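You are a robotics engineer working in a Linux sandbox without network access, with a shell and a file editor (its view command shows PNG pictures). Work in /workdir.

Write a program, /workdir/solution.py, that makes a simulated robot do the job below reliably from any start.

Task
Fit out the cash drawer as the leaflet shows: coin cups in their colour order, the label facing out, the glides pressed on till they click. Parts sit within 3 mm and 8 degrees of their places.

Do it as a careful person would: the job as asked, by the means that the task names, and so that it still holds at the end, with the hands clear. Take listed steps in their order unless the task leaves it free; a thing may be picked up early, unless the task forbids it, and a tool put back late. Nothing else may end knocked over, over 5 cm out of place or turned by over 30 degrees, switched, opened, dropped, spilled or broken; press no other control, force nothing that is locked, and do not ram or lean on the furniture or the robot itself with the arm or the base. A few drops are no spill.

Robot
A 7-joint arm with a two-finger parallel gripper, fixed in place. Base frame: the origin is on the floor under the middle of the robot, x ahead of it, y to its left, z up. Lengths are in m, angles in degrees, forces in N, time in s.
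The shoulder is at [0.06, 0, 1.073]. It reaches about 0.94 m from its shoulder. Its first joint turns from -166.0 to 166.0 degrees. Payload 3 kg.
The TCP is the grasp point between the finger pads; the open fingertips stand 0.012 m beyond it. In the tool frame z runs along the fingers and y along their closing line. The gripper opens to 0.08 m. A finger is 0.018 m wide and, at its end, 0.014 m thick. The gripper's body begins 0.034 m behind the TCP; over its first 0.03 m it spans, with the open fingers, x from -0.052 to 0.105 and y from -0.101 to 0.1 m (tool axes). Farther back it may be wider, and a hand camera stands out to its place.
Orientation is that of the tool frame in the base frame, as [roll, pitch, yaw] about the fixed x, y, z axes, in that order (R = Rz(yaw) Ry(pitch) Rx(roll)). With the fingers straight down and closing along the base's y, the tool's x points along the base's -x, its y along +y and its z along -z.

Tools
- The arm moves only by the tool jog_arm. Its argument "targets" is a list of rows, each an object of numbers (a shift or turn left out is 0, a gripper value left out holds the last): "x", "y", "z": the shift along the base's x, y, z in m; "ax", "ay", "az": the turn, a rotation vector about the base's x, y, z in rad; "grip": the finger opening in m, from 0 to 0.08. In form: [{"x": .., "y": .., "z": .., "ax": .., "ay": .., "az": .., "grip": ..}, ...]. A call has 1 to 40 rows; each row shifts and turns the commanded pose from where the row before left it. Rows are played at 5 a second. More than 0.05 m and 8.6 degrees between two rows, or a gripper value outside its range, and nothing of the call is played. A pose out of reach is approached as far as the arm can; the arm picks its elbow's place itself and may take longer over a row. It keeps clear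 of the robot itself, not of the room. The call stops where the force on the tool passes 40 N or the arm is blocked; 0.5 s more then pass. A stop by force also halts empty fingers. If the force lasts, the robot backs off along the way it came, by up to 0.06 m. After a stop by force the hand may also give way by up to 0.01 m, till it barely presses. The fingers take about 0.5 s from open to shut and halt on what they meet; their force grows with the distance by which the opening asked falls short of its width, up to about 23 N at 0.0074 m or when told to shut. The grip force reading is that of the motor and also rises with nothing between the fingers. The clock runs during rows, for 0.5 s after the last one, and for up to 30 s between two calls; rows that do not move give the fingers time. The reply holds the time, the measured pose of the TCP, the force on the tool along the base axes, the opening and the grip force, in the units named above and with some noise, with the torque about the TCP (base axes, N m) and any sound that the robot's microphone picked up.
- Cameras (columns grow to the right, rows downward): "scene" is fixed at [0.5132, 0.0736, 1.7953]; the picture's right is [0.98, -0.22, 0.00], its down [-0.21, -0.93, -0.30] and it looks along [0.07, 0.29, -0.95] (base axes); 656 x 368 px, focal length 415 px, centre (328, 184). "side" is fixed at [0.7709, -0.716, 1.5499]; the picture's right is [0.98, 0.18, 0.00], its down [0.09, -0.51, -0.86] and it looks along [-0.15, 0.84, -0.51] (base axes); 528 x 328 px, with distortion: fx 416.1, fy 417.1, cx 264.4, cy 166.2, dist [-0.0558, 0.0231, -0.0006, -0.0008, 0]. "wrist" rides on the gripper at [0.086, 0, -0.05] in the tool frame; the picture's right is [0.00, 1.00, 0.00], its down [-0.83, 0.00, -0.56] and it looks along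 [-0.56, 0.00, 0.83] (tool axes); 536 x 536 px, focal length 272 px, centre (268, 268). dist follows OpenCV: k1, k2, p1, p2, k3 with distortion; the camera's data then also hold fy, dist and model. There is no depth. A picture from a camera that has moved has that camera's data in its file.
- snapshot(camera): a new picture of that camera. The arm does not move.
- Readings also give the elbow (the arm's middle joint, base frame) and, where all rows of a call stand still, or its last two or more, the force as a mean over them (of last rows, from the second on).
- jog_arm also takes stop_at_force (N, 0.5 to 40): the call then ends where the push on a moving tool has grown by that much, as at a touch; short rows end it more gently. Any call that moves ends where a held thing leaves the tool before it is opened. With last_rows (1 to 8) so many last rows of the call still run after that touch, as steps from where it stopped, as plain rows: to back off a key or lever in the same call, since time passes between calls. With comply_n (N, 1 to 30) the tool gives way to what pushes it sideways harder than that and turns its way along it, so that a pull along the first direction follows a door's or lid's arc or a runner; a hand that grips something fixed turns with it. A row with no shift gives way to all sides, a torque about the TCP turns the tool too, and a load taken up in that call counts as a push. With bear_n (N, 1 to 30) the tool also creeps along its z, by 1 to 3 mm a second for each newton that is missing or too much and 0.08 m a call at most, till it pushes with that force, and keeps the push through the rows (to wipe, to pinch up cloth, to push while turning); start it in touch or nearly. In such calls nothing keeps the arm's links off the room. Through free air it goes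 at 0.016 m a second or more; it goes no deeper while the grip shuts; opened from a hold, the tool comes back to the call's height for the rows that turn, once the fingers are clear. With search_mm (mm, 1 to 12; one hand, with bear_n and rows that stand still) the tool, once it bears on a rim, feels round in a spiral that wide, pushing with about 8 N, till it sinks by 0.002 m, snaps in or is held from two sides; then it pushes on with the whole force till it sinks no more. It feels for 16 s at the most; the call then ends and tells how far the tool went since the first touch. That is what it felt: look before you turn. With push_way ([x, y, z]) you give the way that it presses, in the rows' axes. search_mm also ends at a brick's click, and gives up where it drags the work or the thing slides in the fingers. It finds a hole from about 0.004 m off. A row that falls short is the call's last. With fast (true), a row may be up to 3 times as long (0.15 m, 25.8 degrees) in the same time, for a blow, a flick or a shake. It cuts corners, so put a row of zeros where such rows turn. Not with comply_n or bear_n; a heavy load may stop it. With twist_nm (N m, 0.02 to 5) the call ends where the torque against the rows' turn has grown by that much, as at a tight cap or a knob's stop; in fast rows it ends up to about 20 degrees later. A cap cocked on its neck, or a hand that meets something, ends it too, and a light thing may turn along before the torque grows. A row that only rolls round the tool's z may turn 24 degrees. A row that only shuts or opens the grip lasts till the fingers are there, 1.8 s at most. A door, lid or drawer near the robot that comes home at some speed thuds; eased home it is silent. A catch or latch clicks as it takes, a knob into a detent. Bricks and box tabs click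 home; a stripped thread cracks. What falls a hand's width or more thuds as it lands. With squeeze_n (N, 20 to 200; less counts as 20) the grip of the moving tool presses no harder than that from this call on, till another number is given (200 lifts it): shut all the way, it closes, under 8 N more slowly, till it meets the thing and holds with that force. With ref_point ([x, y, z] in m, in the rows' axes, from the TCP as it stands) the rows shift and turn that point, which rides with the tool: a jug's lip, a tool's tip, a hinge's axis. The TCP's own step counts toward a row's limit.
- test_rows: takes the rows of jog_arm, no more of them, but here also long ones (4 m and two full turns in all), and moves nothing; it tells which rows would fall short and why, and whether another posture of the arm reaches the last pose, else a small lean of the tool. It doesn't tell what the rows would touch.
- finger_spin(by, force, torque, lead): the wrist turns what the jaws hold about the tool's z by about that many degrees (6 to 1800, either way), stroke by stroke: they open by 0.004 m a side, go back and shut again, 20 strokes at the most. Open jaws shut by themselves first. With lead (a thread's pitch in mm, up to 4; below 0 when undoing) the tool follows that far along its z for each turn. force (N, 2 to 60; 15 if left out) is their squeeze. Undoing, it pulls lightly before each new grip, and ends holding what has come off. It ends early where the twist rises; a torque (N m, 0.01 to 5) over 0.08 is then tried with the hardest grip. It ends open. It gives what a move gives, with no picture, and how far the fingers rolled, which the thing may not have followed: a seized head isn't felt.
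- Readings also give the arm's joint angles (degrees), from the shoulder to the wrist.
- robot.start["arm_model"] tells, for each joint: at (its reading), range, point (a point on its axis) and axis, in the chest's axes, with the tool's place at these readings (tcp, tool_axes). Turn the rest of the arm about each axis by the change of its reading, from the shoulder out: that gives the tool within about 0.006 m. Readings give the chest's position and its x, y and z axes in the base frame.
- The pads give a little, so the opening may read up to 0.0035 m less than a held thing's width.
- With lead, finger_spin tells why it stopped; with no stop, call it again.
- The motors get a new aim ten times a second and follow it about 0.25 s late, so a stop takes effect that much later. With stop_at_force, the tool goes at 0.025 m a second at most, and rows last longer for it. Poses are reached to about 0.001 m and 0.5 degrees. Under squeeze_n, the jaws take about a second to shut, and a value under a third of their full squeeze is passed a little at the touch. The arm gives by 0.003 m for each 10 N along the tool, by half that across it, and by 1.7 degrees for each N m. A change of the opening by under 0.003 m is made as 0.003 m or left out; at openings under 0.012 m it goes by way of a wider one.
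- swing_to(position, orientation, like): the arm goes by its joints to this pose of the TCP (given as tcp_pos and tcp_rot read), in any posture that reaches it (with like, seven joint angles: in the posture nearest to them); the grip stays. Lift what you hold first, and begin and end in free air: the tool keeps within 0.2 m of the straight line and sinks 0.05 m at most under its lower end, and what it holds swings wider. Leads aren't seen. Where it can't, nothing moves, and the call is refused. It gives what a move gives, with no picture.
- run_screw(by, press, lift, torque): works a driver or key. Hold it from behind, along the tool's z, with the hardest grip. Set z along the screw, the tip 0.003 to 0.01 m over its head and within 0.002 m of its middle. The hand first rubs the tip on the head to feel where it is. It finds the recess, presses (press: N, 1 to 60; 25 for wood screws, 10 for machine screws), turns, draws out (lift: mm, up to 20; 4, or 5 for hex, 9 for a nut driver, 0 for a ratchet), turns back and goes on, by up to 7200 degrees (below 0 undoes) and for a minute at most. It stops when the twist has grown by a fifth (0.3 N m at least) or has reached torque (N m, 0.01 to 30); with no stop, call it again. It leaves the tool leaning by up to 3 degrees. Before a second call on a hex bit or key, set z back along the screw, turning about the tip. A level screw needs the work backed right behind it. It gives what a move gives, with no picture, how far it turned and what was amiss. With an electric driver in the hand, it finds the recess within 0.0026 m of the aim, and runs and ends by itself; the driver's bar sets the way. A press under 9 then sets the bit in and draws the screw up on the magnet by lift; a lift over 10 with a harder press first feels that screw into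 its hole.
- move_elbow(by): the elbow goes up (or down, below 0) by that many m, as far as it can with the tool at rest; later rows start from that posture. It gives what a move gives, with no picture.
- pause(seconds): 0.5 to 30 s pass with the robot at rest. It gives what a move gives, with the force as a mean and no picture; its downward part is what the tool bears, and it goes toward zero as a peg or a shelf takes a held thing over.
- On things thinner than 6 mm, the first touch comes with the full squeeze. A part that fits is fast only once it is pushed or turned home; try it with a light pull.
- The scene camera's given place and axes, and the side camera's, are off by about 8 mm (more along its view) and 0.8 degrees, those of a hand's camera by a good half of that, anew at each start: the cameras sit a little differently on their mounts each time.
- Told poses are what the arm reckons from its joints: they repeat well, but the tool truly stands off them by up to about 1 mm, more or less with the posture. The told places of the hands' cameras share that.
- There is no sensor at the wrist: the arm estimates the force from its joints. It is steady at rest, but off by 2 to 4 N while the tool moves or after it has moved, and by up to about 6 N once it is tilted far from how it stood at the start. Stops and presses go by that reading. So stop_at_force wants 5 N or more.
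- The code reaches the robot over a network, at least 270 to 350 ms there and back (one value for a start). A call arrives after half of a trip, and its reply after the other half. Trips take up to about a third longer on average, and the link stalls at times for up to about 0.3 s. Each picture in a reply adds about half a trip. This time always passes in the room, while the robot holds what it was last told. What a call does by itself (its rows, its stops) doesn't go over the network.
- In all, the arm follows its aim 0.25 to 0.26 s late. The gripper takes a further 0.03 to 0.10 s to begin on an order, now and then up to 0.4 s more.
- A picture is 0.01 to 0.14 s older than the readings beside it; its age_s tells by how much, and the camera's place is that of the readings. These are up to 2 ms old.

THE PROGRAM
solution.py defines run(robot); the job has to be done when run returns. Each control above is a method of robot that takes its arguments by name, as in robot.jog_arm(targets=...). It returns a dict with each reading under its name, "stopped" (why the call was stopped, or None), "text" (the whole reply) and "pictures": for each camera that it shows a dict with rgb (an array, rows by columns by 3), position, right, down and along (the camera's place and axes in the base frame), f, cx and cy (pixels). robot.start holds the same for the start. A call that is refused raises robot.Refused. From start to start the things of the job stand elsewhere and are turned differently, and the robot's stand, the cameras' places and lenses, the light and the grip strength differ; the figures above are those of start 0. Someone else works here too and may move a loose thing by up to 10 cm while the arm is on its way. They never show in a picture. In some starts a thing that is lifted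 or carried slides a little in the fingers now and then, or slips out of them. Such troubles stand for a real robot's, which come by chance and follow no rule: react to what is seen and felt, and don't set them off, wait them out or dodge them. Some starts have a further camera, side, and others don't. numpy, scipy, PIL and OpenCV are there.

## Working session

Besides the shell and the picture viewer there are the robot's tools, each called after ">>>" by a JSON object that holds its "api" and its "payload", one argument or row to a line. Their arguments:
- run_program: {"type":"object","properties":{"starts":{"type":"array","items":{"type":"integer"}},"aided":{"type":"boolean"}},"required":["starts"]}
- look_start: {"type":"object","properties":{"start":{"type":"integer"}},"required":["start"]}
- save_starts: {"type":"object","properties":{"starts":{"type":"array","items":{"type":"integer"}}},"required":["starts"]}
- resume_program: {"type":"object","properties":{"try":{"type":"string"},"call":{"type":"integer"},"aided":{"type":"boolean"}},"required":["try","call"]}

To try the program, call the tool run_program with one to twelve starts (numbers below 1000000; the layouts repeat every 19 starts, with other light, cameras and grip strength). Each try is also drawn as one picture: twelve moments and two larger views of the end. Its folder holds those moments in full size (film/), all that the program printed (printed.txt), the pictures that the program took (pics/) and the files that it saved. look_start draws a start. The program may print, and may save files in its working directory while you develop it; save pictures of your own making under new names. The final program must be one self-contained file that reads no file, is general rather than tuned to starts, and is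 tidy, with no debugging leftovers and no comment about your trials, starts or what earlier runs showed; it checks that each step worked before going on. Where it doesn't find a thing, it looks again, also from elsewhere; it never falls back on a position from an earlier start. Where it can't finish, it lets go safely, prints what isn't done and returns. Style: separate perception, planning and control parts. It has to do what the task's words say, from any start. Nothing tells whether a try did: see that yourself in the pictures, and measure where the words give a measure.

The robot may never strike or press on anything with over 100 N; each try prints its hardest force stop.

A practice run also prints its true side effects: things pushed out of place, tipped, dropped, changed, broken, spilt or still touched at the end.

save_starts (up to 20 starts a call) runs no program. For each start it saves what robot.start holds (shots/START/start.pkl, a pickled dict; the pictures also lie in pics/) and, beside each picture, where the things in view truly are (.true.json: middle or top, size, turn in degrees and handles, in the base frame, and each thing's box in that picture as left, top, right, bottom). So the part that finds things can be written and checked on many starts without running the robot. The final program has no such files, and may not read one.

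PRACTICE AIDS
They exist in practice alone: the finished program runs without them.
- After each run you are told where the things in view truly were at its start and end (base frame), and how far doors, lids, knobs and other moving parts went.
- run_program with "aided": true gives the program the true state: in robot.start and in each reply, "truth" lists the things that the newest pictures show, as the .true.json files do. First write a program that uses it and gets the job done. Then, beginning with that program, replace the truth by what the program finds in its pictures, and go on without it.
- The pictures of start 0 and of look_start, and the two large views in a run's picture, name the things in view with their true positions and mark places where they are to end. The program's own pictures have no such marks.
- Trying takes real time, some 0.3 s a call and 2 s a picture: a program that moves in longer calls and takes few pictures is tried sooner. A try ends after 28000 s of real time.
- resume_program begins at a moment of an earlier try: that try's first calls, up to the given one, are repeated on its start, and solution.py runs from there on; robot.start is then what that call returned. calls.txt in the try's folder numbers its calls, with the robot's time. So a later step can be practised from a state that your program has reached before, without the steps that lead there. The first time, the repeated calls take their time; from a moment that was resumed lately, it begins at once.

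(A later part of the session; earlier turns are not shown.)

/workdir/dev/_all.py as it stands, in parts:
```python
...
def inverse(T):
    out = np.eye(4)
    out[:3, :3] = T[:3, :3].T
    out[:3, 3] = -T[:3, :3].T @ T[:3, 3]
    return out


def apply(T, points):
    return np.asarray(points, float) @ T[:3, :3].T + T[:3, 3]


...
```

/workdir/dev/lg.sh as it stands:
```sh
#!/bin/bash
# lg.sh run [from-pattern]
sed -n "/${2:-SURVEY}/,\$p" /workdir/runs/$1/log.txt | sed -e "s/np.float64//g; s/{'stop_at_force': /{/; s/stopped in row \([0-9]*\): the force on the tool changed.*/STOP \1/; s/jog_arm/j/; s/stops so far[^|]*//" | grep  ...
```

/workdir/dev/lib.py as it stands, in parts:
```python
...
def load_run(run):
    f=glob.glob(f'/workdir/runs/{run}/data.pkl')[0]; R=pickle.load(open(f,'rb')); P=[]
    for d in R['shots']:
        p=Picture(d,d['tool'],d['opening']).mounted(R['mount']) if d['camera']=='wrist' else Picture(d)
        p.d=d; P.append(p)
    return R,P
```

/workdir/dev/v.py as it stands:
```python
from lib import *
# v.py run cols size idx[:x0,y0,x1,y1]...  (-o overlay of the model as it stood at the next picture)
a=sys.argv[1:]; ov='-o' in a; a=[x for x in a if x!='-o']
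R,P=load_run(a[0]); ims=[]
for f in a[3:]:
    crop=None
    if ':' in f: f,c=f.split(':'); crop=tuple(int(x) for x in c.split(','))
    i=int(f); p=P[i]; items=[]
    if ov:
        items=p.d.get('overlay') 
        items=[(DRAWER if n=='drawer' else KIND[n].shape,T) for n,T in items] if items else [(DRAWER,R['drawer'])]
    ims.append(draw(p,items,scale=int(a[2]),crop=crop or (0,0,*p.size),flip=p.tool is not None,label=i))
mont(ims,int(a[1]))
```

```bash
cd /workdir && for s in 4 21 22; do echo == $s; dev/lg.sh 015_start$s | grep -v "^\[.*\] j\|pic " | grep -v "drawer_in" | cut -c1-190; done | head -230
```

```text
== 4
  SURVEY ('yellow', 'red', 'green', 'blue') 19
  refit long divider True [ 0.26 -0.69  0.06 -0.    0.    0.03] [((0.89), 249)] est-true [-0.54  1.05 -0.1 ] tilt 0
  TAKEN long divider None [-331.92  -52.25    5.06   -0.      0.     89.96] heading 90 lean 0 [ 0.22  0.   -0.2   0.   -0.1   0.  ]
  INSERTED long divider [ 0.62 -0.46  0.26  0.    0.1  -0.26]
  PRESSED long divider 10 -0.94
  SECURE long divider True [0. 0. 0. 0. 0. 0.]
  refit cross divider True [-0.47 -0.25 -0.05 -0.   -0.    0.08] [((0.94), 218)] est-true [-0.61  0.54 -0.21] tilt 0
  TAKEN cross divider None [-211.79  -54.5     4.95   -0.      0.     89.97] heading 90 lean 0 [-0.76  0.    0.01  0.   -0.    0.  ]
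  INSERTED cross divider [ 0.26 -0.52 -0.01 -0.   -0.1  -0.26]
  PRESSED cross divider 10 -1.13
  SECURE cross divider True [0. 0. 0. 0. 0. 0.]
  refit cross divider True [-0.55 -0.31  0.   -0.   -0.    0.03] [((0.84), 196)] est-true [-0.37  1.02 -0.15] tilt 0
  TAKEN cross divider None [-251.86  -54.62    5.      0.     -0.     89.98] heading 90 lean 0 [0.1  0.   0.25 0.   0.   0.  ]
  INSERTED cross divider [ 0.05 -0.91  0.   -0.2   0.   -0.06]
  PRESSED cross divider 10 -1.26
  SECURE cross divider True [0. 0. 0. 0. 0. 0.]
  refit cross divider True [-3.7  -0.53 -0.02 -0.    0.    0.03] [((0.74), 171)] est-true [-0.76  1.29 -0.18] tilt 0
  TAKEN cross divider None [-291.84  -54.24    4.98    0.     -0.     89.96] heading 90 lean 0 [ 0.11  0.   -0.42  0.    0.2   0.  ]
  INSERTED cross divider [ 0.28 -0.74  0.54  0.    0.1  -0.16]
  PRESSED cross divider 10 -1.14
  SECURE cross divider True [0. 0. 0. 0. 0. 0.]
  refit note weight True [ 0.09  0.42 -0.15  0.    0.   -0.07] [((0.85), 137), ((0.86), 138), ((0.44), 71)] est-true [1.49 1.77 0.19] tilt 0
  TAKEN note weight None [ 300.81 -154.62   11.85    0.     -0.     85.53] heading 175 lean 0 [ 0.26  0.   -0.29  0.    0.1   0.  ]
  in_hand [ 0.05  0.83  0.36  1.31 -0.02 -1.44] [((0.75), 103), ((0.67), 94), ((0.38), 53), ((0.32), 46), ((0.24), 36)] est-true [-0.91 -0.51 -0.61] tilt 0
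  INSERTED note weight [ 0.46  0.04 -0.09 -0.18 -0.24 -0.2 ]
  refit note weight True [ 0.46  0.12 -0.31  0.    0.   -0.43] [((0.8), 129), ((0.8), 129), ((0.52), 84)] est-true [-0.85 -0.41  0.03] tilt 0
  SECURE note weight True [ 0.46  0.12 -0.31  0.    0.   -0.43]
  refit note weight True [-0.47  0.34 -0.51  0.    0.   -0.04] [((0.86), 139), ((0.86), 140), ((0.46), 74)] est-true [ 1.75  1.1  -0.17] tilt 0
  TAKEN note weight None [292.08 -86.31  11.49  -0.     0.    94.35] heading -176 lean 0 [-0.16  0.    0.37  0.   -0.    0.  ]
  in_hand [-0.16  0.85  0.62  1.69  0.15 -0.19] [((0.8), 109), ((0.69), 94), ((0.69), 95), ((0.3), 43), ((0.12), 18)] est-true [-0.88 -0.66 -0.92] tilt 0
  INSERTED note weight [ 0.42 -0.06 -0.01 -0.01  0.25  0.05]
  refit note weight True [ 0.64  0.07 -0.21  0.    0.   -0.09] [((0.82), 132), ((0.82), 132), ((0.51), 82)] est-true [ 0.11 -0.97  0.13] tilt 0
  SECURE note weight True [ 0.64  0.07 -0.21  0.    0.   -0.09]
  refit note weight True [-0.85  0.38 -0.55  0.    0.   -0.01] [((0.91), 146), ((0.91), 146), ((0.5), 80)] est-true [ 1.65  1.49 -0.2 ] tilt 0
  TAKEN note weight None [315.74 -31.12  11.45   0.     0.   111.81] heading -158 lean 0 [0.29 0.   0.2  0.   0.2  0.  ]
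  in_hand [-0.36  1.26  0.33  1.64  0.3  -0.53] [((0.76), 104), ((0.76), 104), ((0.64), 89), ((0.31), 45), ((0.1), 14)] est-true [-0.31 -1.16 -0.77] tilt 1
  INSERTED note weight [ 0.51 -0.42 -0.03  0.24  0.1  -0.18]
  refit note weight True [ 0.84 -0.1  -0.33  0.    0.   -0.32] [((0.81), 129), ((0.81), 129), ((0.49), 78)] est-true [-0.66 -0.24  0.01] tilt 0
  SECURE note weight True [ 0.84 -0.1  -0.33  0.    0.   -0.32]
  refit note weight True [-1.04 -0.27 -0.5   0.    0.    0.16] [((0.86), 138), ((0.86), 138), ((0.55), 88)] est-true [ 1.78  0.56 -0.16] tilt 0
  TAKEN note weight None [305.82  50.81  11.5    0.     0.    89.97] heading -180 lean 0 [ 0.16  0.    0.36 -0.   -0.3  -0.  ]
  in_hand [-0.13  1.16  0.39  1.65  0.09 -0.56] [((0.79), 107), ((0.68), 94), ((0.58), 80), ((0.41), 58), ((0.13), 19)] est-true [-0.3  -0.06 -0.83] tilt 0
  in_hand [ 0.23  0.97 -0.21  2.2  -0.09 -0.19] [((0.69), 95), ((0.67), 93), ((0.68), 95), ((0.36), 51), ((0.29), 42)] est-true [-0.72 -0.58 -0.46] tilt 1
  INSERTED note weight [ 0.57 -1.52 -0.36 -0.25 -0.04 -0.21]
  refit note weight True [ 0.24 -0.1  -0.34  0.    0.   -1.3 ] [((0.84), 136), ((0.84), 136), ((0.52), 84)] est-true [-0.55 -0.03  0.  ] tilt 0
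  SECURE note weight False [ 0.24 -0.1  -0.34  0.    0.   -1.3 ]
  refit note weight True [ 0.18 -0.53 -0.06  0.    0.   -0.09] [((0.84), 134), ((0.84), 134), ((0.52), 84)] est-true [-0.44 -0.56 -0.06] tilt 0
  TAKEN note weight None [108.41  83.37   5.6    0.     0.    -1.38] heading 89 lean 0 [-0.27  0.    0.26  0.    0.2  -0.  ]
  in_hand [ 0.11  0.46  0.4   1.18 -0.03  0.2 ] [((0.72), 98), ((0.68), 94), ((0.45), 63), ((0.42), 59), ((0.27), 39)] est-true [ 0.21 -0.27 -0.87] tilt 0
  in_hand [ 0.04  0.38  0.27  0.45 -0.03 -0.49] [((0.79), 106), ((0.67), 92), ((0.66), 90), ((0.65), 89), ((0.29), 42)] est-true [ 0.16 -0.63 -0.74] tilt 1
  INSERTED note weight [ 1.31 -0.62  0.06 -1.37 -0.57  0.17]
  refit note weight True [ 0.99  0.3  -0.21  0.    0.   -0.98] [((0.81), 131), ((0.81), 131), ((0.45), 72)] est-true [-0.32 -0.34  0.13] tilt 0
  SECURE note weight False [ 0.99  0.3  -0.21  0.    0.   -0.98]
  refit note weight True [ 0.1  -0.03 -0.28  0.    0.   -0.05] [((0.82), 132), ((0.82), 132), ((0.75), 120)] est-true [-0.26 -0.38 -0.15] tilt 0
  TAKEN note weight None [109.09  84.26   5.51   0.     0.    -1.04] heading 89 lean 0 [ 0.39  0.   -0.25 -0.   -0.2   0.  ]
  in_hand [ 0.24  0.43  0.33  0.99 -0.07 -0.02] [((0.75), 104), ((0.65), 91), ((0.45), 64), ((0.4), 57), ((0.27), 40)] est-true [ 0.55 -0.29 -1.16] tilt 0
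  in_hand [-0.05 -0.01  0.05  0.5   0.08 -0.12] [((0.79), 108), ((0.69), 96), ((0.7), 97), ((0.41), 59), ((0.28), 41)] est-true [-0.42 -0.15 -1.45] tilt 1
  INSERTED note weight [ 0.6  -1.18 -0.1   0.09 -0.29 -0.09]
  refit note weight True [ 0.58 -0.53 -0.23  0.    0.   -0.32] [((0.81), 130), ((0.81), 130), ((0.54), 87)] est-true [ 0.37 -0.47  0.11] tilt 0
  SECURE note weight True [ 0.58 -0.53 -0.23  0.    0.   -0.32]
  refit coin cup True [ 0.27 -0.21 -0.13  0.    0.   -0.19] [((0.91), 210), ((0.91), 210), ((0.48), 110)] est-true [ 0.21  1.47 -0.49] tilt 0
  TAKEN coin cup yellow [229.66 -18.72  11.87   0.     0.     9.56] heading 100 lean 0 [-0.44  0.   -0.01 -0.    0.3  -0.  ]
  in_hand [-0.2   1.56  0.38  2.24  0.1   0.02] [((0.7), 112), ((0.64), 109), ((0.43), 74), ((0.34), 58), ((0.35), 60)] est-true [-1.13  2.29  0.27] tilt 0
  INSERTED coin cup [ 0.01  1.07  0.6   0.34 -0.   -0.04]
  refit coin cup True [-0.24  0.5  -0.74  0.    0.    0.02] [((0.97), 142), ((0.97), 142), ((0.66), 84)] est-true [-0.24  1.87 -1.1 ] tilt 0
  SECURE coin cup True [-0.24  0.5  -0.74  0.    0.    0.02]
  refit coin cup True [-0.3   0.8  -0.17  0.    0.   -0.36] [((0.88), 204), ((0.88), 203), ((0.38), 87)] est-true [-0.74  1.61 -0.53] tilt 0
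  TAKEN coin cup red [ 238.2  -167.1    11.83    0.      0.     -0.23] heading 90 lean 0 [ 0.37  0.    1.13  0.   -0.   -0.  ]
  in_hand [-0.09  0.37  0.21  1.16 -0.09 -0.22] [((0.66), 111), ((0.49), 84), ((0.42), 71), ((0.38), 66), ((0.34), 59)] est-true [-1.01  2.1  -0.42] tilt 0
  INSERTED coin cup [ 0.47  0.22  0.14  0.16 -0.2   0.23]
  refit coin cup True [ 0.24  0.93 -0.77  0.    0.    0.87] [((0.9), 130), ((0.9), 130), ((0.74), 88)] est-true [-0.6   1.8  -1.13] tilt 0
  SECURE coin cup True [ 0.24  0.93 -0.77  0.    0.    0.87]
  refit coin cup True [ 0.14 -0.44 -0.34  0.    0.   -0.03] [((0.89), 206), ((0.89), 206), ((0.4), 93)] est-true [-0.38  1.66 -0.7 ] tilt 0
  SETBACK in take the coin cup did not come up
  SETBACK in fetch the coin cup did not come up
  REVIEW [('lock', [110.0, -195.0, 5.0]), ('label', [-110.0, -195.0, 5.0]), ('pull', [-0.0, -187.0, 5.0]), ('glide', [-361.0, -112.0, 18.0]), ('glide', [-373.0, 25.0, 18.0]), ('glide', [-375
  refit coin cup True [ 0.23 -0.39 -0.35  0.    0.    0.23] [((0.84), 195), ((0.84), 195), ((0.42), 96)] est-true [-0.94  1.54 -0.7 ] tilt 0
  TAKEN coin cup green [238.59  50.62  11.65   0.     0.     0.  ] heading 90 lean 0 [ 0.44  0.   -0.1   0.    0.1  -0.  ]
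  in_hand [-0.19  1.25  0.59  1.49  0.02 -0.1 ] [((0.63), 107), ((0.51), 86), ((0.33), 56), ((0.35), 59), ((0.28), 48)] est-true [-0.09  1.77 -0.02] tilt 0
  INSERTED coin cup [ 0.13  0.88  0.53  0.09 -0.18 -0.15]
  refit coin cup True [ 0.27  0.14 -0.55  0.   -0.    0.43] [((0.96), 138), ((0.96), 138), ((0.62), 80)] est-true [ 0.02  1.92 -0.91] tilt 0
  SECURE coin cup True [ 0.27  0.14 -0.55  0.   -0.    0.43]
  refit coin cup True [ 0.05 -0.75 -0.18 -0.    0.   -0.23] [((0.87), 201), ((0.87), 201), ((0.39), 91)] est-true [-0.5   1.86 -0.54] tilt 0
  TAKEN coin cup blue [218.14 -93.96  11.82  -0.    -0.   174.73] heading 85 lean 0 [0.4  0.   0.54 0.   0.1  0.  ]
  in_hand [ 0.06 -0.33  0.62 -1.35  0.19 -0.03] [((0.67), 114), ((0.49), 84), ((0.36), 62), ((0.34), 59), ((0.31), 55)] est-true [-0.27  1.69  0.17] tilt 0
  INSERTED coin cup [-1.11  0.49  0.85 -0.05  0.09  0.11]
  refit coin cup True [-0.73  0.33 -0.51 -0.   -0.    0.59] [((0.94), 134), ((0.94), 133), ((0.64), 72)] est-true [-1.06  1.64 -0.87] tilt 0
  SECURE coin cup True [-0.73  0.33 -0.51 -0.   -0.    0.59]
  refit lock True [ 0.54 -0.24  0.23  0.   -0.   -0.1 ] [((0.88), 154)] est-true [0.07 1.92 0.07] tilt 0
  TAKEN lock None [ 110.23 -194.8     5.23   -0.     -0.      0.01] heading 0 lean 0 [-0.2   0.    0.43  0.   -0.    0.  ]
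  in_hand [ 0.38  0.27 -0.06  0.09 -0.27 -0.05] [((0.91), 50), ((0.43), 33), ((0.44), 34), ((0.44), 38), ((0.35), 37)] est-true [-0.5   1.23  0.31] tilt 1
  INSERTED lock [ 0.37 -0.31  0.16  0.19 -0.07  0.09]
  PRESSED lock 20 -0.73
  SECURE lock True [0. 0. 0. 0. 0. 0.]
  refit label True [-0.18  0.04  0.1  -0.   -0.    0.16] [((0.84), 98)] est-true [-1.53  1.46 -0.06] tilt 0
  TAKEN label None [-110.56 -194.58    5.1    -0.     -0.      0.18] heading -180 lean 0 [0.1  0.   0.86 0.   0.1  0.  ]
  in_hand [ 0.22  0.52  0.55  0.11 -0.06  0.31] [((0.58), 33), ((0.58), 33), ((0.3), 17), ((0.42), 25), ((0.52), 31)] est-true [-1.38  0.98  1.09] tilt 0
  INSERTED label [-0.34 -0.17 13.45 -0.19  0.14  0.25]
  PRESSED label 10 -0.41
  SECURE label True [0. 0. 0. 0. 0. 0.]
  refit pull True [-0.12  0.31 -0.25  0.78  0.   -0.41] [((0.84), 125)] est-true [-1.58  2.23 -0.12] tilt 3
  TAKEN pull None [  -0.29 -187.14    5.08    1.36   -0.     -0.14] heading 90 lean 0 [ 0.71  0.    0.08 -0.   -1.46 -0.  ]
  in_hand [-0.02  0.29 -0.86 -1.23 -0.1   0.12] [((0.8), 103), ((0.47), 60), ((0.31), 40), ((0.44), 55), ((0.39), 48)] est-true [-1.5   2.98 -0.53] tilt 2
  INSERTED pull [ 0.74  0.11 -0.18 -0.08 -0.    0.26]
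  PRESSED pull 20 -0.84
  SECURE pull True [0. 0. 0. 0. 0. 0.]
  refit glide True [ 0.49  0.31 -0.02 -0.   -0.   -0.  ] [((0.9), 69), ((0.9), 69), ((0.29), 22)] est-true [ 12.5  -76.23  -0.18] tilt 0
  TAKEN glide None [-360.55 -111.74   17.98   -0.     -0.     -0.  ] heading 130 lean 0 [ 0.38  0.   -0.12 -0.    0.1   0.  ]
  in_hand [-0.21  0.14 -0.31  0.05  0.05  0.  ] [((0.63), 34), ((0.26), 15), ((0.16), 9), ((0.25), 15), ((0.2), 13)] est-true [217.14 115.28  56.52] tilt 0
  INSERTED glide [ 0.51  0.93  0.67  0.19  0.04 -0.16]
  PRESSED glide 32 -1.14
  SECURE glide True [0. 0. 0. 0. 0. 0.]
  refit glide False [0. 0. 0. 0. 0. 0.] [((0.01), 1)] est-true [-77.32  24.52  -0.16] tilt 0
  SETBACK in sight the glide is not where it was
  SETBACK in fetch the glide is not where it was
  REVIEW [('glide', [-298.0, -59.0, 18.0]), ('glide', [-372.0, 25.0, 18.0]), ('glide', [-378.0, 74.0, 18.0])]
  refit glide True [ 0.44 -0.14 -0.06 -0.    0.    0.  ] [((0.87), 67), ((0.87), 67), ((0.19), 15)] est-true [-0.42  0.35 -0.22] tilt 0
  TAKEN glide None [-297.87  -58.7    17.94   -0.      0.      0.  ] heading 120 lean 0 [-0.37  0.   -0.08  0.    0.1  -0.  ]
  in_hand [-0.37  0.11 -0.43 -0.35 -0.13  0.  ] [((0.58), 31), ((0.2), 11), ((0.31), 18), ((0.23), 14), ((0.25), 16)] est-true [-0.61  1.07 -0.44] tilt 0
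  INSERTED glide [ 1.09 -0.29  0.92  0.18 -0.06 -0.26]
  PRESSED glide 32 -0.94
  SECURE glide True [0. 0. 0. 0. 0. 0.]
  refit glide True [ 0.89  0.06 -0.07 -0.   -0.   -0.  ] [((0.88), 68), ((0.88), 68)] est-true [-527.71  -53.52  -35.23] tilt 0
  TAKEN glide None [-371.53   25.49   17.93   -0.     -0.      0.  ] heading 120 lean 0 [-0.24  0.    0.62  0.   -0.1  -0.  ]
  in_hand [ 0.    0.33 -0.   -0.03 -0.07  0.  ] [((0.72), 39), ((0.4), 23), ((0.27), 16), ((0.43), 27), ((0.37), 25)] est-true [-311.47 -154.79   22.07] tilt 0
  INSERTED glide [ 0.32 -0.05  0.23  0.01  0.06  0.24]
  PRESSED glide 32 -0.84
  SECURE glide True [0. 0. 0. 0. 0. 0.]
  refit glide True [ 0.83 -0.77 -0.19 -0.   -0.    0.  ] [((0.87), 67), ((0.87), 67), ((0.29), 22)] est-true [-532.39   -5.14  -35.35] tilt 0
  TAKEN glide None [-376.92   73.16   17.81   -0.     -0.      0.  ] heading 120 lean 0 [-0.36  0.   -0.26 -0.   -0.2  -0.  ]
  in_hand [-0.39  0.41 -0.42 -0.34 -0.06 -0.  ] [((0.77), 41), ((0.36), 20), ((0.33), 19), ((0.35), 21), ((0.25), 16)] est-true [   0.41 -153.98   21.64] tilt 0
  INSERTED glide [ 0.7   0.57  0.99 -0.3   0.07 -0.06]
  PRESSED glide 32 -0.84
  SECURE glide True [0. 0. 0. 0. 0. 0.]
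cpu 87.90074609199999
== 21
  SURVEY ('yellow', 'red', 'green', 'blue') 19
  refit long divider True [-0.55 -0.02 -0.03  0.   -0.   -0.01] [((1.0), 292)] est-true [ 0.21 -1.08 -1.1 ] tilt 0
  TAKEN long divider None [-331.88  -52.51    4.97    0.      0.     89.99] heading 90 lean 0 [ 0.44  0.    0.61  0.   -0.2   0.  ]
  INSERTED long divider [-0.27  0.16 -0.03  0.1  -0.1  -0.16]
  PRESSED long divider 10 0.19
  SECURE long divider True [0. 0. 0. 0. 0. 0.]
  refit cross divider True [-0.47 -0.16  0.03  0.    0.    0.06] [((0.95), 224)] est-true [ 0.86 -1.45 -1.04] tilt 0
  TAKEN cross divider None [-211.73  -55.12    5.03   -0.     -0.     90.02] heading 90 lean 0 [-0.19  0.    0.64  0.    0.1   0.  ]
  INSERTED cross divider [ 0.46 -0.06  0.17 -0.1  -0.1  -0.16]
  PRESSED cross divider 10 0.36
  SECURE cross divider True [0. 0. 0. 0. 0. 0.]
  refit cross divider True [ 1.12 -0.41  0.02  0.   -0.    0.06] [((0.97), 226)] est-true [ 0.71 -1.16 -1.06] tilt 0
  TAKEN cross divider None [-251.48  -54.79    5.02    0.     -0.     90.02] heading 90 lean 0 [-0.05  0.   -0.04  0.    0.    0.  ]
  INSERTED cross divider [ 0.54 -0.    0.45 -0.1  -0.1  -0.06]
  PRESSED cross divider 10 0.27
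  SECURE cross divider True [0. 0. 0. 0. 0. 0.]
  refit cross divider True [-1.51 -0.24  0.03 -0.   -0.   -0.06] [((0.85), 200)] est-true [ 0.79 -0.42 -1.05] tilt 0
  TAKEN cross divider None [-291.71  -54.72    5.03    0.     -0.     89.96] heading 90 lean 0 [0.69 0.   0.35 0.   0.   0.  ]
  INSERTED cross divider [ 0.3   0.5  -0.07 -0.    0.    0.14]
  PRESSED cross divider 10 0.38
  SECURE cross divider True [0. 0. 0. 0. 0. 0.]
  refit note weight True [-0.28  0.55 -0.34  0.    0.   -0.37] [((0.89), 143), ((0.89), 143), ((0.53), 85)] est-true [ 1.15 -0.21 -0.91] tilt 0
  TAKEN note weight None [ 298.15 -210.33   11.66    0.      0.    112.32] heading -158 lean 0 [-0.34  0.    0.91  0.   -0.2   0.  ]
  in_hand [ 0.09 -1.03  0.57  0.35 -0.05  0.27] [((0.66), 92), ((0.67), 95), ((0.65), 93), ((0.47), 67), ((0.34), 50)] est-true [ 0.34 -2.23 -1.48] tilt 0
  INSERTED note weight [ 0.04  0.04  0.24  0.05 -0.25  0.11]
  refit note weight True [ 0.09  0.02 -0.13  0.    0.   -0.07] [((0.83), 134), ((0.83), 134), ((0.46), 71)] est-true [ 0.6  -2.08 -0.71] tilt 0
  SECURE note weight True [ 0.09  0.02 -0.13  0.    0.   -0.07]
  refit note weight True [ 0.3   0.48 -0.23  0.    0.   -0.04] [((0.91), 147), ((0.9), 145), ((0.5), 80)] est-true [-1.59 -0.45 -0.81] tilt 0
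  TAKEN note weight None [ 363.33 -103.35   11.77    0.     -0.   -101.68] heading -12 lean 0 [ 0.22  0.    0.31 -0.    0.1   0.  ]
  in_hand [ 0.11 -0.89  0.24  0.48 -0.05  0.12] [((0.69), 96), ((0.7), 99), ((0.7), 99), ((0.45), 65), ((0.32), 46)] est-true [-0.11 -2.55 -1.6 ] tilt 0
  INSERTED note weight [ 0.1  -0.    0.02  0.08 -0.25 -0.03]
  refit note weight True [ 0.72  0.36 -0.25  0.    0.   -0.45] [((0.83), 134), ((0.83), 134), ((0.42), 64)] est-true [ 0.88 -1.66 -0.83] tilt 0
  SECURE note weight True [ 0.72  0.36 -0.25  0.    0.   -0.45]
  refit note weight True [ 0.2   0.46 -0.05 -0.    0.    0.05] [((0.88), 142), ((0.88), 142), ((0.54), 86)] est-true [ 1.71 -0.91 -0.63] tilt 0
  TAKEN note weight None [296.29 -39.79  11.95  -0.     0.    88.06] heading 178 lean 0 [ 1.1   0.   -0.26 -0.   -0.2  -0.  ]
  in_hand [ 0.58  0.32  0.27  0.93 -0.36  0.67] [((0.62), 91), ((0.67), 99), ((0.46), 66), ((0.47), 68), ((0.46), 67)] est-true [ 0.54 -2.58 -1.55] tilt 1
  INSERTED note weight [ 0.07  0.59  0.32  0.23 -0.06  0.01]
  refit note weight True [ 0.15  0.46 -0.19  0.    0.   -0.57] [((0.81), 131), ((0.81), 131), ((0.49), 78)] est-true [ 0.82 -2.2  -0.77] tilt 0
  SECURE note weight True [ 0.15  0.46 -0.19  0.    0.   -0.57]
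  refit note weight True [ 0.3   1.13 -0.05 -0.    0.   -0.15] [((0.96), 129), ((0.96), 130), ((0.59), 84)] est-true [-0.82 -1.62 -0.63] tilt 0
  TAKEN note weight None [354.44  82.45  11.95   0.     0.   -37.83] heading 62 lean 40 [ 0.21  0.    0.78  0.   -0.1   0.  ]
  in_hand [ 0.77 -1.16  1.2  -0.37 -0.74  0.1 ] [((0.52), 63), ((0.36), 45), ((0.4), 51), ((0.34), 46), ((0.31), 44)] est-true [ 1.59 -2.2   0.49] tilt 0
  SET DOWN [296.29 -39.79  11.95   0.     0.    22.32]
  refit note weight True [-0.2   0.28  0.06 -0.   -0.   -0.24] [((0.85), 137), ((0.85), 137), ((0.47), 75)] est-true [ 1.15 -1.86 -0.57] tilt 0
  TAKEN note weight None [296.01 -39.61  12.    -0.    -0.    22.07] heading 112 lean 4 [-0.2   0.   -0.11 -0.    0.2   0.  ]
  in_hand [ 0.28  0.04 -0.14  0.92 -0.1   0.05] [((0.69), 99), ((0.68), 95), ((0.67), 95), ((0.46), 66), ((0.31), 45)] est-true [ 0.68 -2.13 -1.61] tilt 0
  INSERTED note weight [ 0.04 -0.63 -0.03  0.02 -0.2   0.09]
  refit note weight True [ 0.52  0.   -0.15  0.    0.   -0.1 ] [((0.84), 135), ((0.84), 135), ((0.44), 67)] est-true [ 0.64 -1.88 -0.73] tilt 0
  SECURE note weight True [ 0.52  0.   -0.15  0.    0.   -0.1 ]
  refit coin cup True [ 0.25  0.32 -0.01  0.   -0.   -0.16] [((0.94), 217), ((0.94), 217), ((0.52), 119)] est-true [-0.19 -0.19 -1.28] tilt 0
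  TAKEN coin cup yellow [234.84 -19.64  11.99   0.     0.    -0.39] heading 90 lean 0 [-0.16  0.    0.28  0.    0.   -0.  ]
  in_hand [ 0.69  0.57  0.65  1.53 -0.12  0.16] [((0.72), 117), ((0.65), 108), ((0.45), 79), ((0.37), 65), ((0.4), 69)] est-true [ 0.87 -0.61 -0.64] tilt 0
  INSERTED coin cup [-0.19  0.33  0.84  0.33 -0.12 -0.1 ]
  refit coin cup True [-0.3   0.69 -0.47  0.   -0.   -0.43] [((0.94), 142), ((0.94), 142), ((0.69), 90)] est-true [ 0.37 -0.2  -1.75] tilt 0
  SECURE coin cup True [-0.3   0.69 -0.47  0.   -0.   -0.43]
  refit coin cup True [ 0.17  0.21 -0.06  0.    0.   -0.11] [((0.91), 212), ((0.91), 212), ((0.56), 130)] est-true [ 0.28 -0.51 -1.33] tilt 0
  TAKEN coin cup red [ 234.47 -163.5    11.94    0.      0.      5.77] heading 96 lean 0 [-0.06  0.    0.53 -0.    0.2  -0.  ]
  in_hand [ 0.56  0.65  0.65  1.28 -0.11 -0.09] [((0.75), 122), ((0.66), 111), ((0.4), 68), ((0.38), 67), ((0.41), 73)] est-true [ 0.23 -0.65 -0.99] tilt 0
  INSERTED coin cup [ 0.87  1.31  1.09  0.08 -0.11  0.26]
  refit coin cup True [ 0.53  1.41 -0.66  0.   -0.    0.48] [((0.94), 144), ((0.94), 145), ((0.43), 62)] est-true [ 0.37 -0.12 -1.94] tilt 0
  SECURE coin cup True [ 0.53  1.41 -0.66  0.   -0.    0.48]
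  refit coin cup True [0.53 0.04 0.01 0.   0.   0.21] [((0.81), 189), ((0.81), 189), ((0.53), 122)] est-true [ 0.43 -0.04 -1.27] tilt 0
  TAKEN coin cup green [230.6   61.83  12.01   0.     0.    12.21] heading 102 lean 12 [-0.13  0.    0.1   0.    0.1   0.  ]
  in_hand [0.28 0.76 0.69 1.   0.11 0.24] [((0.66), 113), ((0.54), 94), ((0.52), 97), ((0.41), 74), ((0.4), 73)] est-true [ 0.24  0.21 -0.59] tilt 0
  INSERTED coin cup [ 0.36  0.3   0.88  0.1   0.11 -0.02]
  refit coin cup True [ 0.8  -0.03 -0.42  0.   -0.   -0.2 ] [((0.92), 126), ((0.9), 123), ((0.47), 59)] est-true [-0.2  -0.78 -1.7 ] tilt 0
  SECURE coin cup True [ 0.8  -0.03 -0.42  0.   -0.   -0.2 ]
  refit coin cup True [-0.06  0.18 -0.16  0.    0.   -0.11] [((0.88), 203), ((0.88), 203), ((0.41), 95)] est-true [-0.22 -0.97 -1.44] tilt 0
  TAKEN coin cup blue [237.57 -93.96  11.84   0.     0.    -0.09] heading 90 lean 0 [ 0.19  0.    0.84 -0.   -0.3   0.  ]
  in_hand [ 0.29  0.82  0.73  1.26 -0.08  0.22] [((0.79), 128), ((0.66), 108), ((0.48), 82), ((0.42), 71), ((0.39), 68)] est-true [ 0.82 -0.43 -1.32] tilt 0
  INSERTED coin cup [ 0.84  0.51  0.96  0.06 -0.08 -0.03]
  refit coin cup True [ 0.56  0.34 -0.45  0.   -0.   -0.12] [((0.95), 142), ((0.95), 142), ((0.66), 91)] est-true [ 0.14 -1.05 -1.73] tilt 0
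  SECURE coin cup True [ 0.56  0.34 -0.45  0.   -0.   -0.12]
  refit lock True [ 0.2  -0.32  0.3   0.   -0.   -0.04] [((0.88), 154)] est-true [ 0.5  -1.24 -0.78] tilt 0
  TAKEN lock None [ 110.22 -195.3     5.3     0.      0.     -0.14] heading 0 lean 0 [-0.36  0.   -0.02  0.   -0.2   0.  ]
  in_hand [-0.64 -0.14 -0.08 -0.05  0.24  0.04] [((0.91), 51), ((0.91), 51), ((0.4), 29), ((0.48), 43), ((0.47), 42)] est-true [ 0.39 -0.25 -0.67] tilt 0
  INSERTED lock [-0.31  0.35  0.12  0.15  0.24  0.19]
  PRESSED lock 20 0.31
  SECURE lock True [0. 0. 0. 0. 0. 0.]
  refit label True [-0.03  0.4   0.09 -0.    0.   -1.01] [((0.84), 98)] est-true [ 1.22 -0.24 -0.99] tilt 0
  TAKEN label None [-108.98 -194.72    5.09   -0.     -0.     -0.24] heading 0 lean 0 [-0.23  0.    0.29  0.   -0.2   0.  ]
  in_hand [ 0.02 -0.21 -0.17 -0.02  0.06 -0.11] [((0.62), 41), ((0.58), 35), ((0.5), 29), ((0.48), 27), ((0.49), 28)] est-true [ 1.55 -0.69 -1.16] tilt 0
  in_hand [-0.03 -0.03 -0.01  0.01  0.07 -0.09] [((0.6), 38), ((0.52), 32), ((0.49), 29), ((0.47), 27), ((0.42), 24)] est-true [ 1.83 -0.4  -1.67] tilt 0
  INSERTED label [ 1.91  0.5  11.81  0.59 -0.07 -0.15]
  PRESSED label 10 0.64
  SECURE label True [0. 0. 0. 0. 0. 0.]
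  refit pull True [-0.02  0.2   0.04  0.19  0.    0.1 ] [((0.74), 110)] est-true [ 0.13  1.   -1.97] tilt 3
  TAKEN pull None [   0.21 -186.1     4.63    3.48   -0.      0.12] heading 90 lean 0 [ 0.47  0.   -0.2   0.   -3.58  0.  ]
  in_hand [-0.02 -0.38  0.04 -1.68  0.03  0.01] [((0.97), 120), ((0.74), 93), ((0.51), 64), ((0.44), 55), ((0.42), 54)] est-true [-0.65  0.55 -1.52] tilt 1
  INSERTED pull [ 0.09 -0.07  0.19  0.09  0.03 -0.04]
  PRESSED pull 20 0.54
  SECURE pull True [0. 0. 0. 0. 0. 0.]
  refit glide True [ 0.17  0.28  0.05 -0.   -0.   -0.  ] [((0.88), 66), ((0.88), 66)] est-true [ 0.67 -0.59 -1.03] tilt 0
```

```bash
cd /workdir && dev/lg.sh 015_start0 "pic 65 " | head -60; echo ......; dev/lg.sh 015_start4 | grep -B12 -A22 "SETBACK in take"
```

```text
[455] pic 65 t=931.2 q=[53.6, 42.9, 21.1, 96.1, -20.3, 44.9, 8.9]
  refit glide False [0. 0. 0. 0. 0. 0.] [((0.49), 38), ((0.49), 38)] est-true [-530.7  -192.11  -35.43] tilt 0
  SETBACK in sight the glide is not where it was
  SETBACK in fetch the glide is not where it was
[456] j 3  [-375.3  -111.8   110.23] F [-0.2, 2.5, 1.8] op 0.0259 
[457] j 5  [-327.05  -72.66  213.43] F [0.1, -0.8, 0.3] op 0.0259 
[458] j 1  [-326.55  -72.45  213.73] F [-0.9, -0.6, 1.4] op 0.0799 
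[460] pic 66 t=937.6 q=[52.6, 43.4, 19.1, 71.7, -7.3, 80.6, 25.3]
[461] j 14  [-302.5   -50.4   214.13] F [0.4, 1.7, 2.1] op 0.0799 
[463] pic 67 t=943.1 q=[48.5, 41.0, 26.7, 79.1, -32.1, 72.8, -52.5]
  REVIEW [('glide', [-375.0, -111.0, 18.0]), ('glide', [-228.0, 76.0, 18.0])]
[464] j 10  [-374.66 -112.02   86.83] F [0.3, 0.4, 3.2] op 0.0799 
[465] j 1  [-374.45 -111.95   87.03] F [0.2, 0.5, 3.0] op 0.0257 
[467] pic 68 t=955.3 q=[53.3, 43.0, 21.3, 96.1, -20.3, 45.0, 8.9]
  refit glide True [-0.12  0.83 -0.02 -0.   -0.    0.  ] [((0.56), 43), ((0.56), 43), ((0.23), 18)] est-true [-530.46 -190.94  -35.45] tilt 0
[468] j 6 {8.0} [-375.02 -110.96   56.83] F [0.9, 1.5, 1.5] op 0.0257 
[469] j 5 {8.0} [-375.09 -110.89   47.23] F [0.0, 1.5, 1.4] op 0.0257 
[470] j 4 {8.0} [-375.02 -110.81   37.13] F [-0.6, 3.1, 2.1] op 0.0257 
[471] j 4 {8.0} [-374.8  -110.46   31.33] F [-0.8, 0.9, 2.1] op 0.0257 
[472] j 1  [-374.8  -110.46   31.33] F [-1.0, 0.8, 2.4] op 0.0116 
[473] j 1  [-374.8  -110.46   31.43] F [-1.0, 1.0, 2.4] op 0.0257 
  SETBACK in take the fingers missed the glide
  SETBACK in fetch the fingers missed the glide
[474] j 10  [-375.02 -110.96  110.23] F [-0.2, 1.6, 1.1] op 0.0257 
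[475] j 5  [-326.27  -71.74  215.03] F [1.5, 1.1, 2.0] op 0.0257 
[476] j 1  [-326.13  -71.88  214.73] F [1.5, 1.0, 1.6] op 0.0797 
[478] pic 69 t=972.5 q=[52.5, 43.4, 19.2, 71.6, -7.2, 80.7, 25.3]
[479] j 14  [-303.42  -50.9   213.73] F [0.6, 1.4, 0.8] op 0.0797 
[481] pic 70 t=978.0 q=[48.6, 41.2, 26.8, 78.8, -32.1, 73.2, -52.6]
  REVIEW [('glide', [-376.0, -112.0, 18.0]), ('glide', [-227.0, 77.0, 18.0])]
[482] j 10  [-375.51 -112.3    86.33] F [0.5, 1.1, 3.5] op 0.0797 
[483] j 1  [-375.44 -112.37   86.23] F [0.4, 1.3, 3.4] op 0.0265 
[485] pic 71 t=989.4 q=[53.7, 42.9, 21.0, 96.3, -20.8, 44.6, 9.5]
  refit glide False [0. 0. 0. 0. 0. 0.] [((0.55), 42), ((0.49), 38)] est-true [-531.38 -192.24  -35.43] tilt 0
  SETBACK in sight the glide is not where it was
  SETBACK in fetch the glide is not where it was
[486] j 3  [-375.65 -111.87  109.43] F [-1.0, 1.5, 1.6] op 0.0265 
[487] j 5  [-325.99  -72.03  214.63] F [-0.7, 1.4, 1.0] op 0.0265 
[488] j 1  [-325.78  -72.1   215.43] F [-0.8, 1.4, 0.3] op 0.0797 
[490] pic 72 t=996.0 q=[52.3, 43.5, 19.4, 71.4, -7.1, 81.0, 25.3]
[491] j 14  [-303.35  -51.39  213.23] F [-0.8, 1.1, 1.8] op 0.0797 
[493] pic 73 t=1001.3 q=[48.6, 41.1, 26.8, 79.1, -32.4, 73.1, -52.3]
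  REVIEW [('glide', [-376.0, -112.0, 18.0]), ('glide', [-227.0, 76.0, 18.0])]
[494] j 10  [-375.3  -111.8    87.43] F [0.0, 2.9, 2.6] op 0.0797 
[495] j 1  [-375.3  -111.95   87.33] F [0.1, 2.8, 2.7] op 0.0265 
[497] pic 74 t=1012.2 q=[52.3, 43.3, 22.6, 96.0, -22.1, 45.3, 10.1]
  refit glide True [-1.3   0.29  0.    0.   -0.    0.  ] [((0.43), 33), ((0.58), 45)] est-true [-532.48 -191.9   -35.43] tilt 0
[498] j 7 {8.0} [-376.29 -111.66   57.23] F [0.5, 2.4, 1.2] op 0.0265 
[499] j 5 {8.0} [-376.64 -111.73   46.83] F [0.2, 1.7, 2.9] op 0.0265 
[500] j 5 {8.0} [-377.35 -111.17   37.63] F [-1.5, 1.9, 1.5] op 0.0265 
[501] j 5 {8.0} [-377.07 -111.45   31.13] F [-0.9, 1.4, 2.1] op 0.0265 
[502] j 1  [-377.   -111.52   31.03] F [-0.9, 1.6, 2.3] op 0.0116 
[503] j 1  [-376.93 -111.45   31.03] F [-0.8, 1.6, 2.3] op 0.0257 
  SETBACK in take the fingers missed the glide
  SETBACK in fetch the fingers missed the glide
[504] j 10  [-376.36 -112.16  109.93] F [-0.3, 1.7, 0.7] op 0.0257 
[505] j 5  [-326.91  -71.25  214.73] F [0.6, 0.9, 2.9] op 0.0257 
[506] j 1  [-326.7   -71.6   215.03] F [-0.3, 0.8, 3.0] op 0.0799 
[508] pic 75 t=1030.1 q=[51.5, 43.6, 20.7, 71.7, -8.3, 80.5, 25.9]
[509] j 14  [-303.21  -51.82  212.93] F [0.1, 0.6, 1.7] op 0.0799 
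......
  refit coin cup True [ 0.24  0.93 -0.77  0.    0.    0.87] [((0.9), 130), ((0.9), 130), ((0.74), 88)] est-true [-0.6   1.8  -1.13] tilt 0
  drawer_in [ 0.5   0.18 -0.32] [-0.01  0.09  0.02] 0.95 533
  SECURE coin cup True [ 0.24  0.93 -0.77  0.    0.    0.87]
[314] j 8  [238.91  52.4  105.76] F [0.6, -1.6, 0.4] op 0.015 
[316] pic 49 t=648.3 q=[10.2, 38.5, 14.0, 98.6, -12.5, 44.5, -14.7]
  refit coin cup True [ 0.14 -0.44 -0.34  0.    0.   -0.03] [((0.89), 206), ((0.89), 206), ((0.4), 93)] est-true [-0.38  1.66 -0.7 ] tilt 0
[317] j 6 {8.0} [238.34  51.42  75.56] F [-0.2, -1.4, 1.3] op 0.015 
[318] j 4 {8.0} [238.48  51.56  65.06] F [1.1, 0.2, 1.2] op 0.015 
[319] j 4 {8.0} [238.55  51.63  56.46] F [1.5, -1.4, 2.0] op 0.015 
[320] j 4 {8.0} [238.55  51.91  49.86] F [0.8, -1.6, 0.1] op 0.015 
[321] j 1  [238.55  51.91  49.96] F [0.7, -1.6, -0.1] op 0.0031 
[322] j 5  [238.91  51.56  69.66] F [0.4, -1.0, 0.9] op 0.0 stopped in row 5: the held thing left the tool; the commanded pose is now the measured one
  SETBACK in take the coin cup did not come up
  SETBACK in fetch the coin cup did not come up
[323] j 6  [238.62  51.42 109.56] F [0.1, -0.7, -0.1] op 0.0 
[324] j 5  [307.91 -82.91 214.26] F [1.3, -1.3, 0.1] op 0.0 
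[325] j 1  [308.4  -82.98 214.56] F [0.6, -0.1, 0.1] op 0.0799 
[327] pic 50 t=665.8 q=[3.2, 20.7, 11.3, 106.7, -12.8, 66.4, -24.3]
[328] j 12  [284.48 -63.76 213.16] F [1.0, -2.0, 0.4] op 0.0799 
[330] pic 51 t=670.7 q=[6.0, 19.8, 5.6, 108.5, 9.9, 62.5, 40.6]
  REVIEW [('lock', [110.0, -195.0, 5.0]), ('label', [-110.0, -195.0, 5.0]), ('pull', [-0.0, -187.0, 5.0]), ('glide', [-361.0, -112.0, 18.0]), ('glide', [-373.0, 25.0, 18.0]), ('glide', [-375.0, -35.0, 18.0]), ('glide', [-378.0, 74
[331] j 12  [238.27  50.5  105.46] F [0.4, -0.4, 1.2] op 0.0799 
[332] j 1  [237.91  50.43 105.36] F [1.0, -1.9, 1.5] op 0.015 
[334] pic 52 t=686.5 q=[10.4, 38.3, 13.7, 98.9, -12.4, 44.7, -14.6]
  refit coin cup True [ 0.23 -0.39 -0.35  0.    0.    0.23] [((0.84), 195), ((0.84), 195), ((0.42), 96)] est-true [-0.94  1.54 -0.7 ] tilt 0
[335] j 6 {8.0} [238.27  51.06  74.66] F [0.8, -0.4, 0.5] op 0.015 
[336] j 5 {8.0} [238.55  50.78  66.06] F [0.5, -0.2, 0.5] op 0.015 
[337] j 4 {8.0} [238.34  50.57  56.26] F [1.5, -2.0, 2.0] op 0.015 
[338] j 4 {8.0} [238.48  51.13  49.36] F [1.4, -1.3, 1.2] op 0.015 
[339] j 1  [238.41  51.06  49.56] F [1.6, -1.0, 1.5] op 0.0031 
[340] j 5  [238.76  50.43  69.36] F [0.5, 0.1, 0.3] op 0.0031 
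  TAKEN coin cup green [238.59  50.62  11.65   0.     0.     0.  ] heading 90 lean 0 [ 0.44  0.   -0.1   0.    0.1  -0.  ]
[341] j 16  [ 35.27 -73.11 104.56] F [0.4, -1.0, 0.3] op 0.0031 
[343] pic 53 t=702.7 q=[18.1, 16.0, 19.5, 138.0, -11.1, 27.3, 1.7]
  in_hand [-0.19  1.25  0.59  1.49  0.02 -0.1 ] [((0.63), 107), ((0.51), 86), ((0.33), 56), ((0.35), 59), ((0.28), 48)] est-true [-0.09  1.77 -0.02] tilt 0
```

```bash
cd /workdir && python dev/v.py 015_start0 3 520 58 60 61 63 65 68 && grep -n "glide" runs/015_start0/*.txt | grep -v log.txt | head -20; ls runs/015_start0
```

```text
runs/015_start0/printed.txt:16:<run_path>.Setback: the fingers missed the glide
calls.txt
data.pkl
film
film.png
log.txt
pics
printed.txt
solution.py
```

View /workdir/view/a.png

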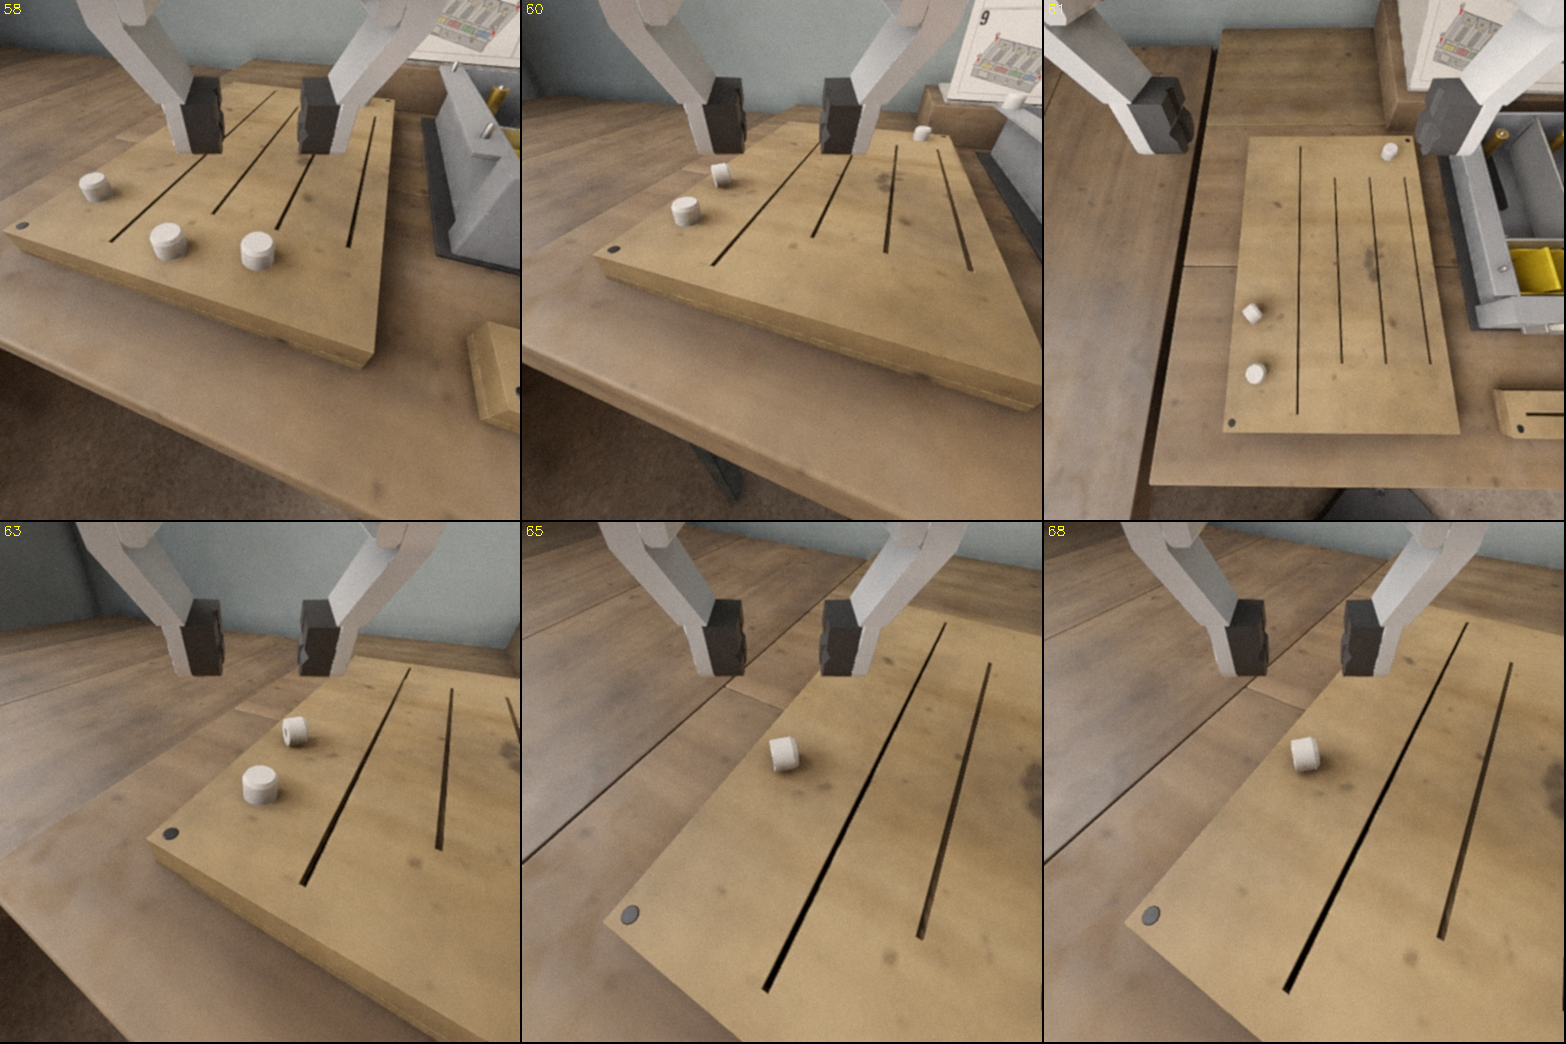

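```bash
cd /workdir && cat > dev/t1.py <<'E'
from lib import *
R,P=load_run(sys.argv[1]); D=R['drawer']
for i in range(int(sys.argv[3]),int(sys.argv[4])):
    tr=P[i].d['truth']
    if not tr: continue
    L=tr if isinstance(tr,list) else sum([v for v in tr.values() if isinstance(v,list)],[])
    print(i,P[i].d['call'],[(t['name'],apply(inverse(D),1000*np.array(t['centre'])).round(1).tolist(),t.get('tilt')) for t in L if isinstance(t,dict) and 'centre' in t and sys.argv[2] in t['name']])
E
python dev/t1.py 015_start0 glide 55 68; echo; python dev/t1.py 015_start4 glide 58 72; tail -20 runs/015_start0/printed.txt; sed -n 395,425p runs/015_start0/calls.txt | cut -c1-200
```

```text
55 362 [('drawer glide', [-368.0, -162.6, 24.4], 0)]
56 376 [('drawer glide', [-368.0, -162.6, 24.4], 0)]
57 385 [('drawer glide', [-368.0, -162.6, 24.4], 0)]
58 399 [('drawer glide', [-368.0, -162.6, 24.4], 0)]
59 408 [('drawer glide', [-368.0, -162.6, 24.4], 0)]
60 421 [('drawer glide', [-368.0, -162.6, 24.4], 0)]
61 426 [('drawer glide', [-368.0, -162.6, 24.4], 0)]
62 429 [('drawer glide', [-368.0, -162.6, 24.4], 0)]
63 433 [('drawer glide', [-368.0, -162.6, 24.4], 0)]
64 442 [('drawer glide', [156.1, 81.0, 81.4], 0)]
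65 455 [('drawer glide', [155.4, 80.3, 59.4], 0)]
66 460 [('drawer glide', [155.4, 80.3, 59.4], 0)]
67 463 [('drawer glide', [155.4, 80.3, 59.4], 0)]

58 373 [('drawer glide', [-373.1, -35.5, 24.2], 0)]
59 382 [('drawer glide', [-373.1, -35.5, 24.2], 0)]
60 397 [('drawer glide', [-373.1, -35.5, 24.2], 0)]
61 406 [('drawer glide', [-373.1, -35.5, 24.2], 0)]
62 420 [('drawer glide', [-373.1, -35.5, 24.2], 0)]
63 429 [('drawer glide', [-373.1, -35.5, 24.2], 0)]
64 442 [('drawer glide', [-373.1, -35.5, 24.2], 0)]
65 451 [('drawer glide', [-373.1, -35.5, 24.2], 0)]
66 464 [('drawer glide', [-297.5, -59.1, 24.2], 0)]
67 469 [('drawer glide', [-297.5, -59.1, 24.2], 0)]
68 472 [('drawer glide', [-297.5, -59.1, 24.2], 0)]
69 476 [('drawer glide', [-297.5, -59.1, 24.2], 0)]
70 485 [('drawer glide', [156.2, 80.4, 81.2], 0)]
71 498 [('drawer glide', [156.2, 79.0, 59.2], 0)]
] if kind is CUP else None)
    ~~~~~~~~^^^^^^^^^^^^^^^^^^^^^^^^^^^^^^^^^^^^^^^^^^^^^^^^^^^^^
  File "solution.py", line 1482, in fit
    goal = self.fetch(part, self.bench.drawer @ place)
  File "solution.py", line 1534, in g
    try: r=f(*a,**k)
           ~^^^^^^^^
  File "solution.py", line 1452, in fetch
    self.hand.take(part, grip)
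    ~~~~~~~~~~~~~~^^^^^^^^^^^^
  File "solution.py", line 1534, in g
    try: r=f(*a,**k)
           ~^^^^^^^^
  File "solution.py", line 1291, in take
    raise Setback(f"the fingers missed the {kind.name}")
<run_path>.Setback: the fingers missed the glide

395 813.0 s jog_arm
396 816.5 s jog_arm
397 817.7 s jog_arm
398 819.0 s pause
399 819.3 s snapshot
400 821.5 s jog_arm
401 823.1 s jog_arm
402 824.7 s jog_arm
403 826.5 s jog_arm
404 827.7 s jog_arm
405 829.5 s jog_arm
406 833.6 s jog_arm
407 834.9 s pause
408 835.2 s snapshot
409 837.0 s jog_arm
410 838.6 s jog_arm
411 841.0 s jog_arm
412 842.4 s jog_arm
413 844.0 s jog_arm
414 845.2 s jog_arm
415 846.1 s jog_arm
416 853.2 s jog_arm
417 854.8 s jog_arm
418 858.5 s jog_arm
419 859.7 s jog_arm
420 861.0 s pause
421 861.2 s snapshot
422 862.9 s jog_arm
423 864.9 s jog_arm
424 866.3 s jog_arm
425 867.5 s pause
```

View /workdir/runs/015_start0/film.png

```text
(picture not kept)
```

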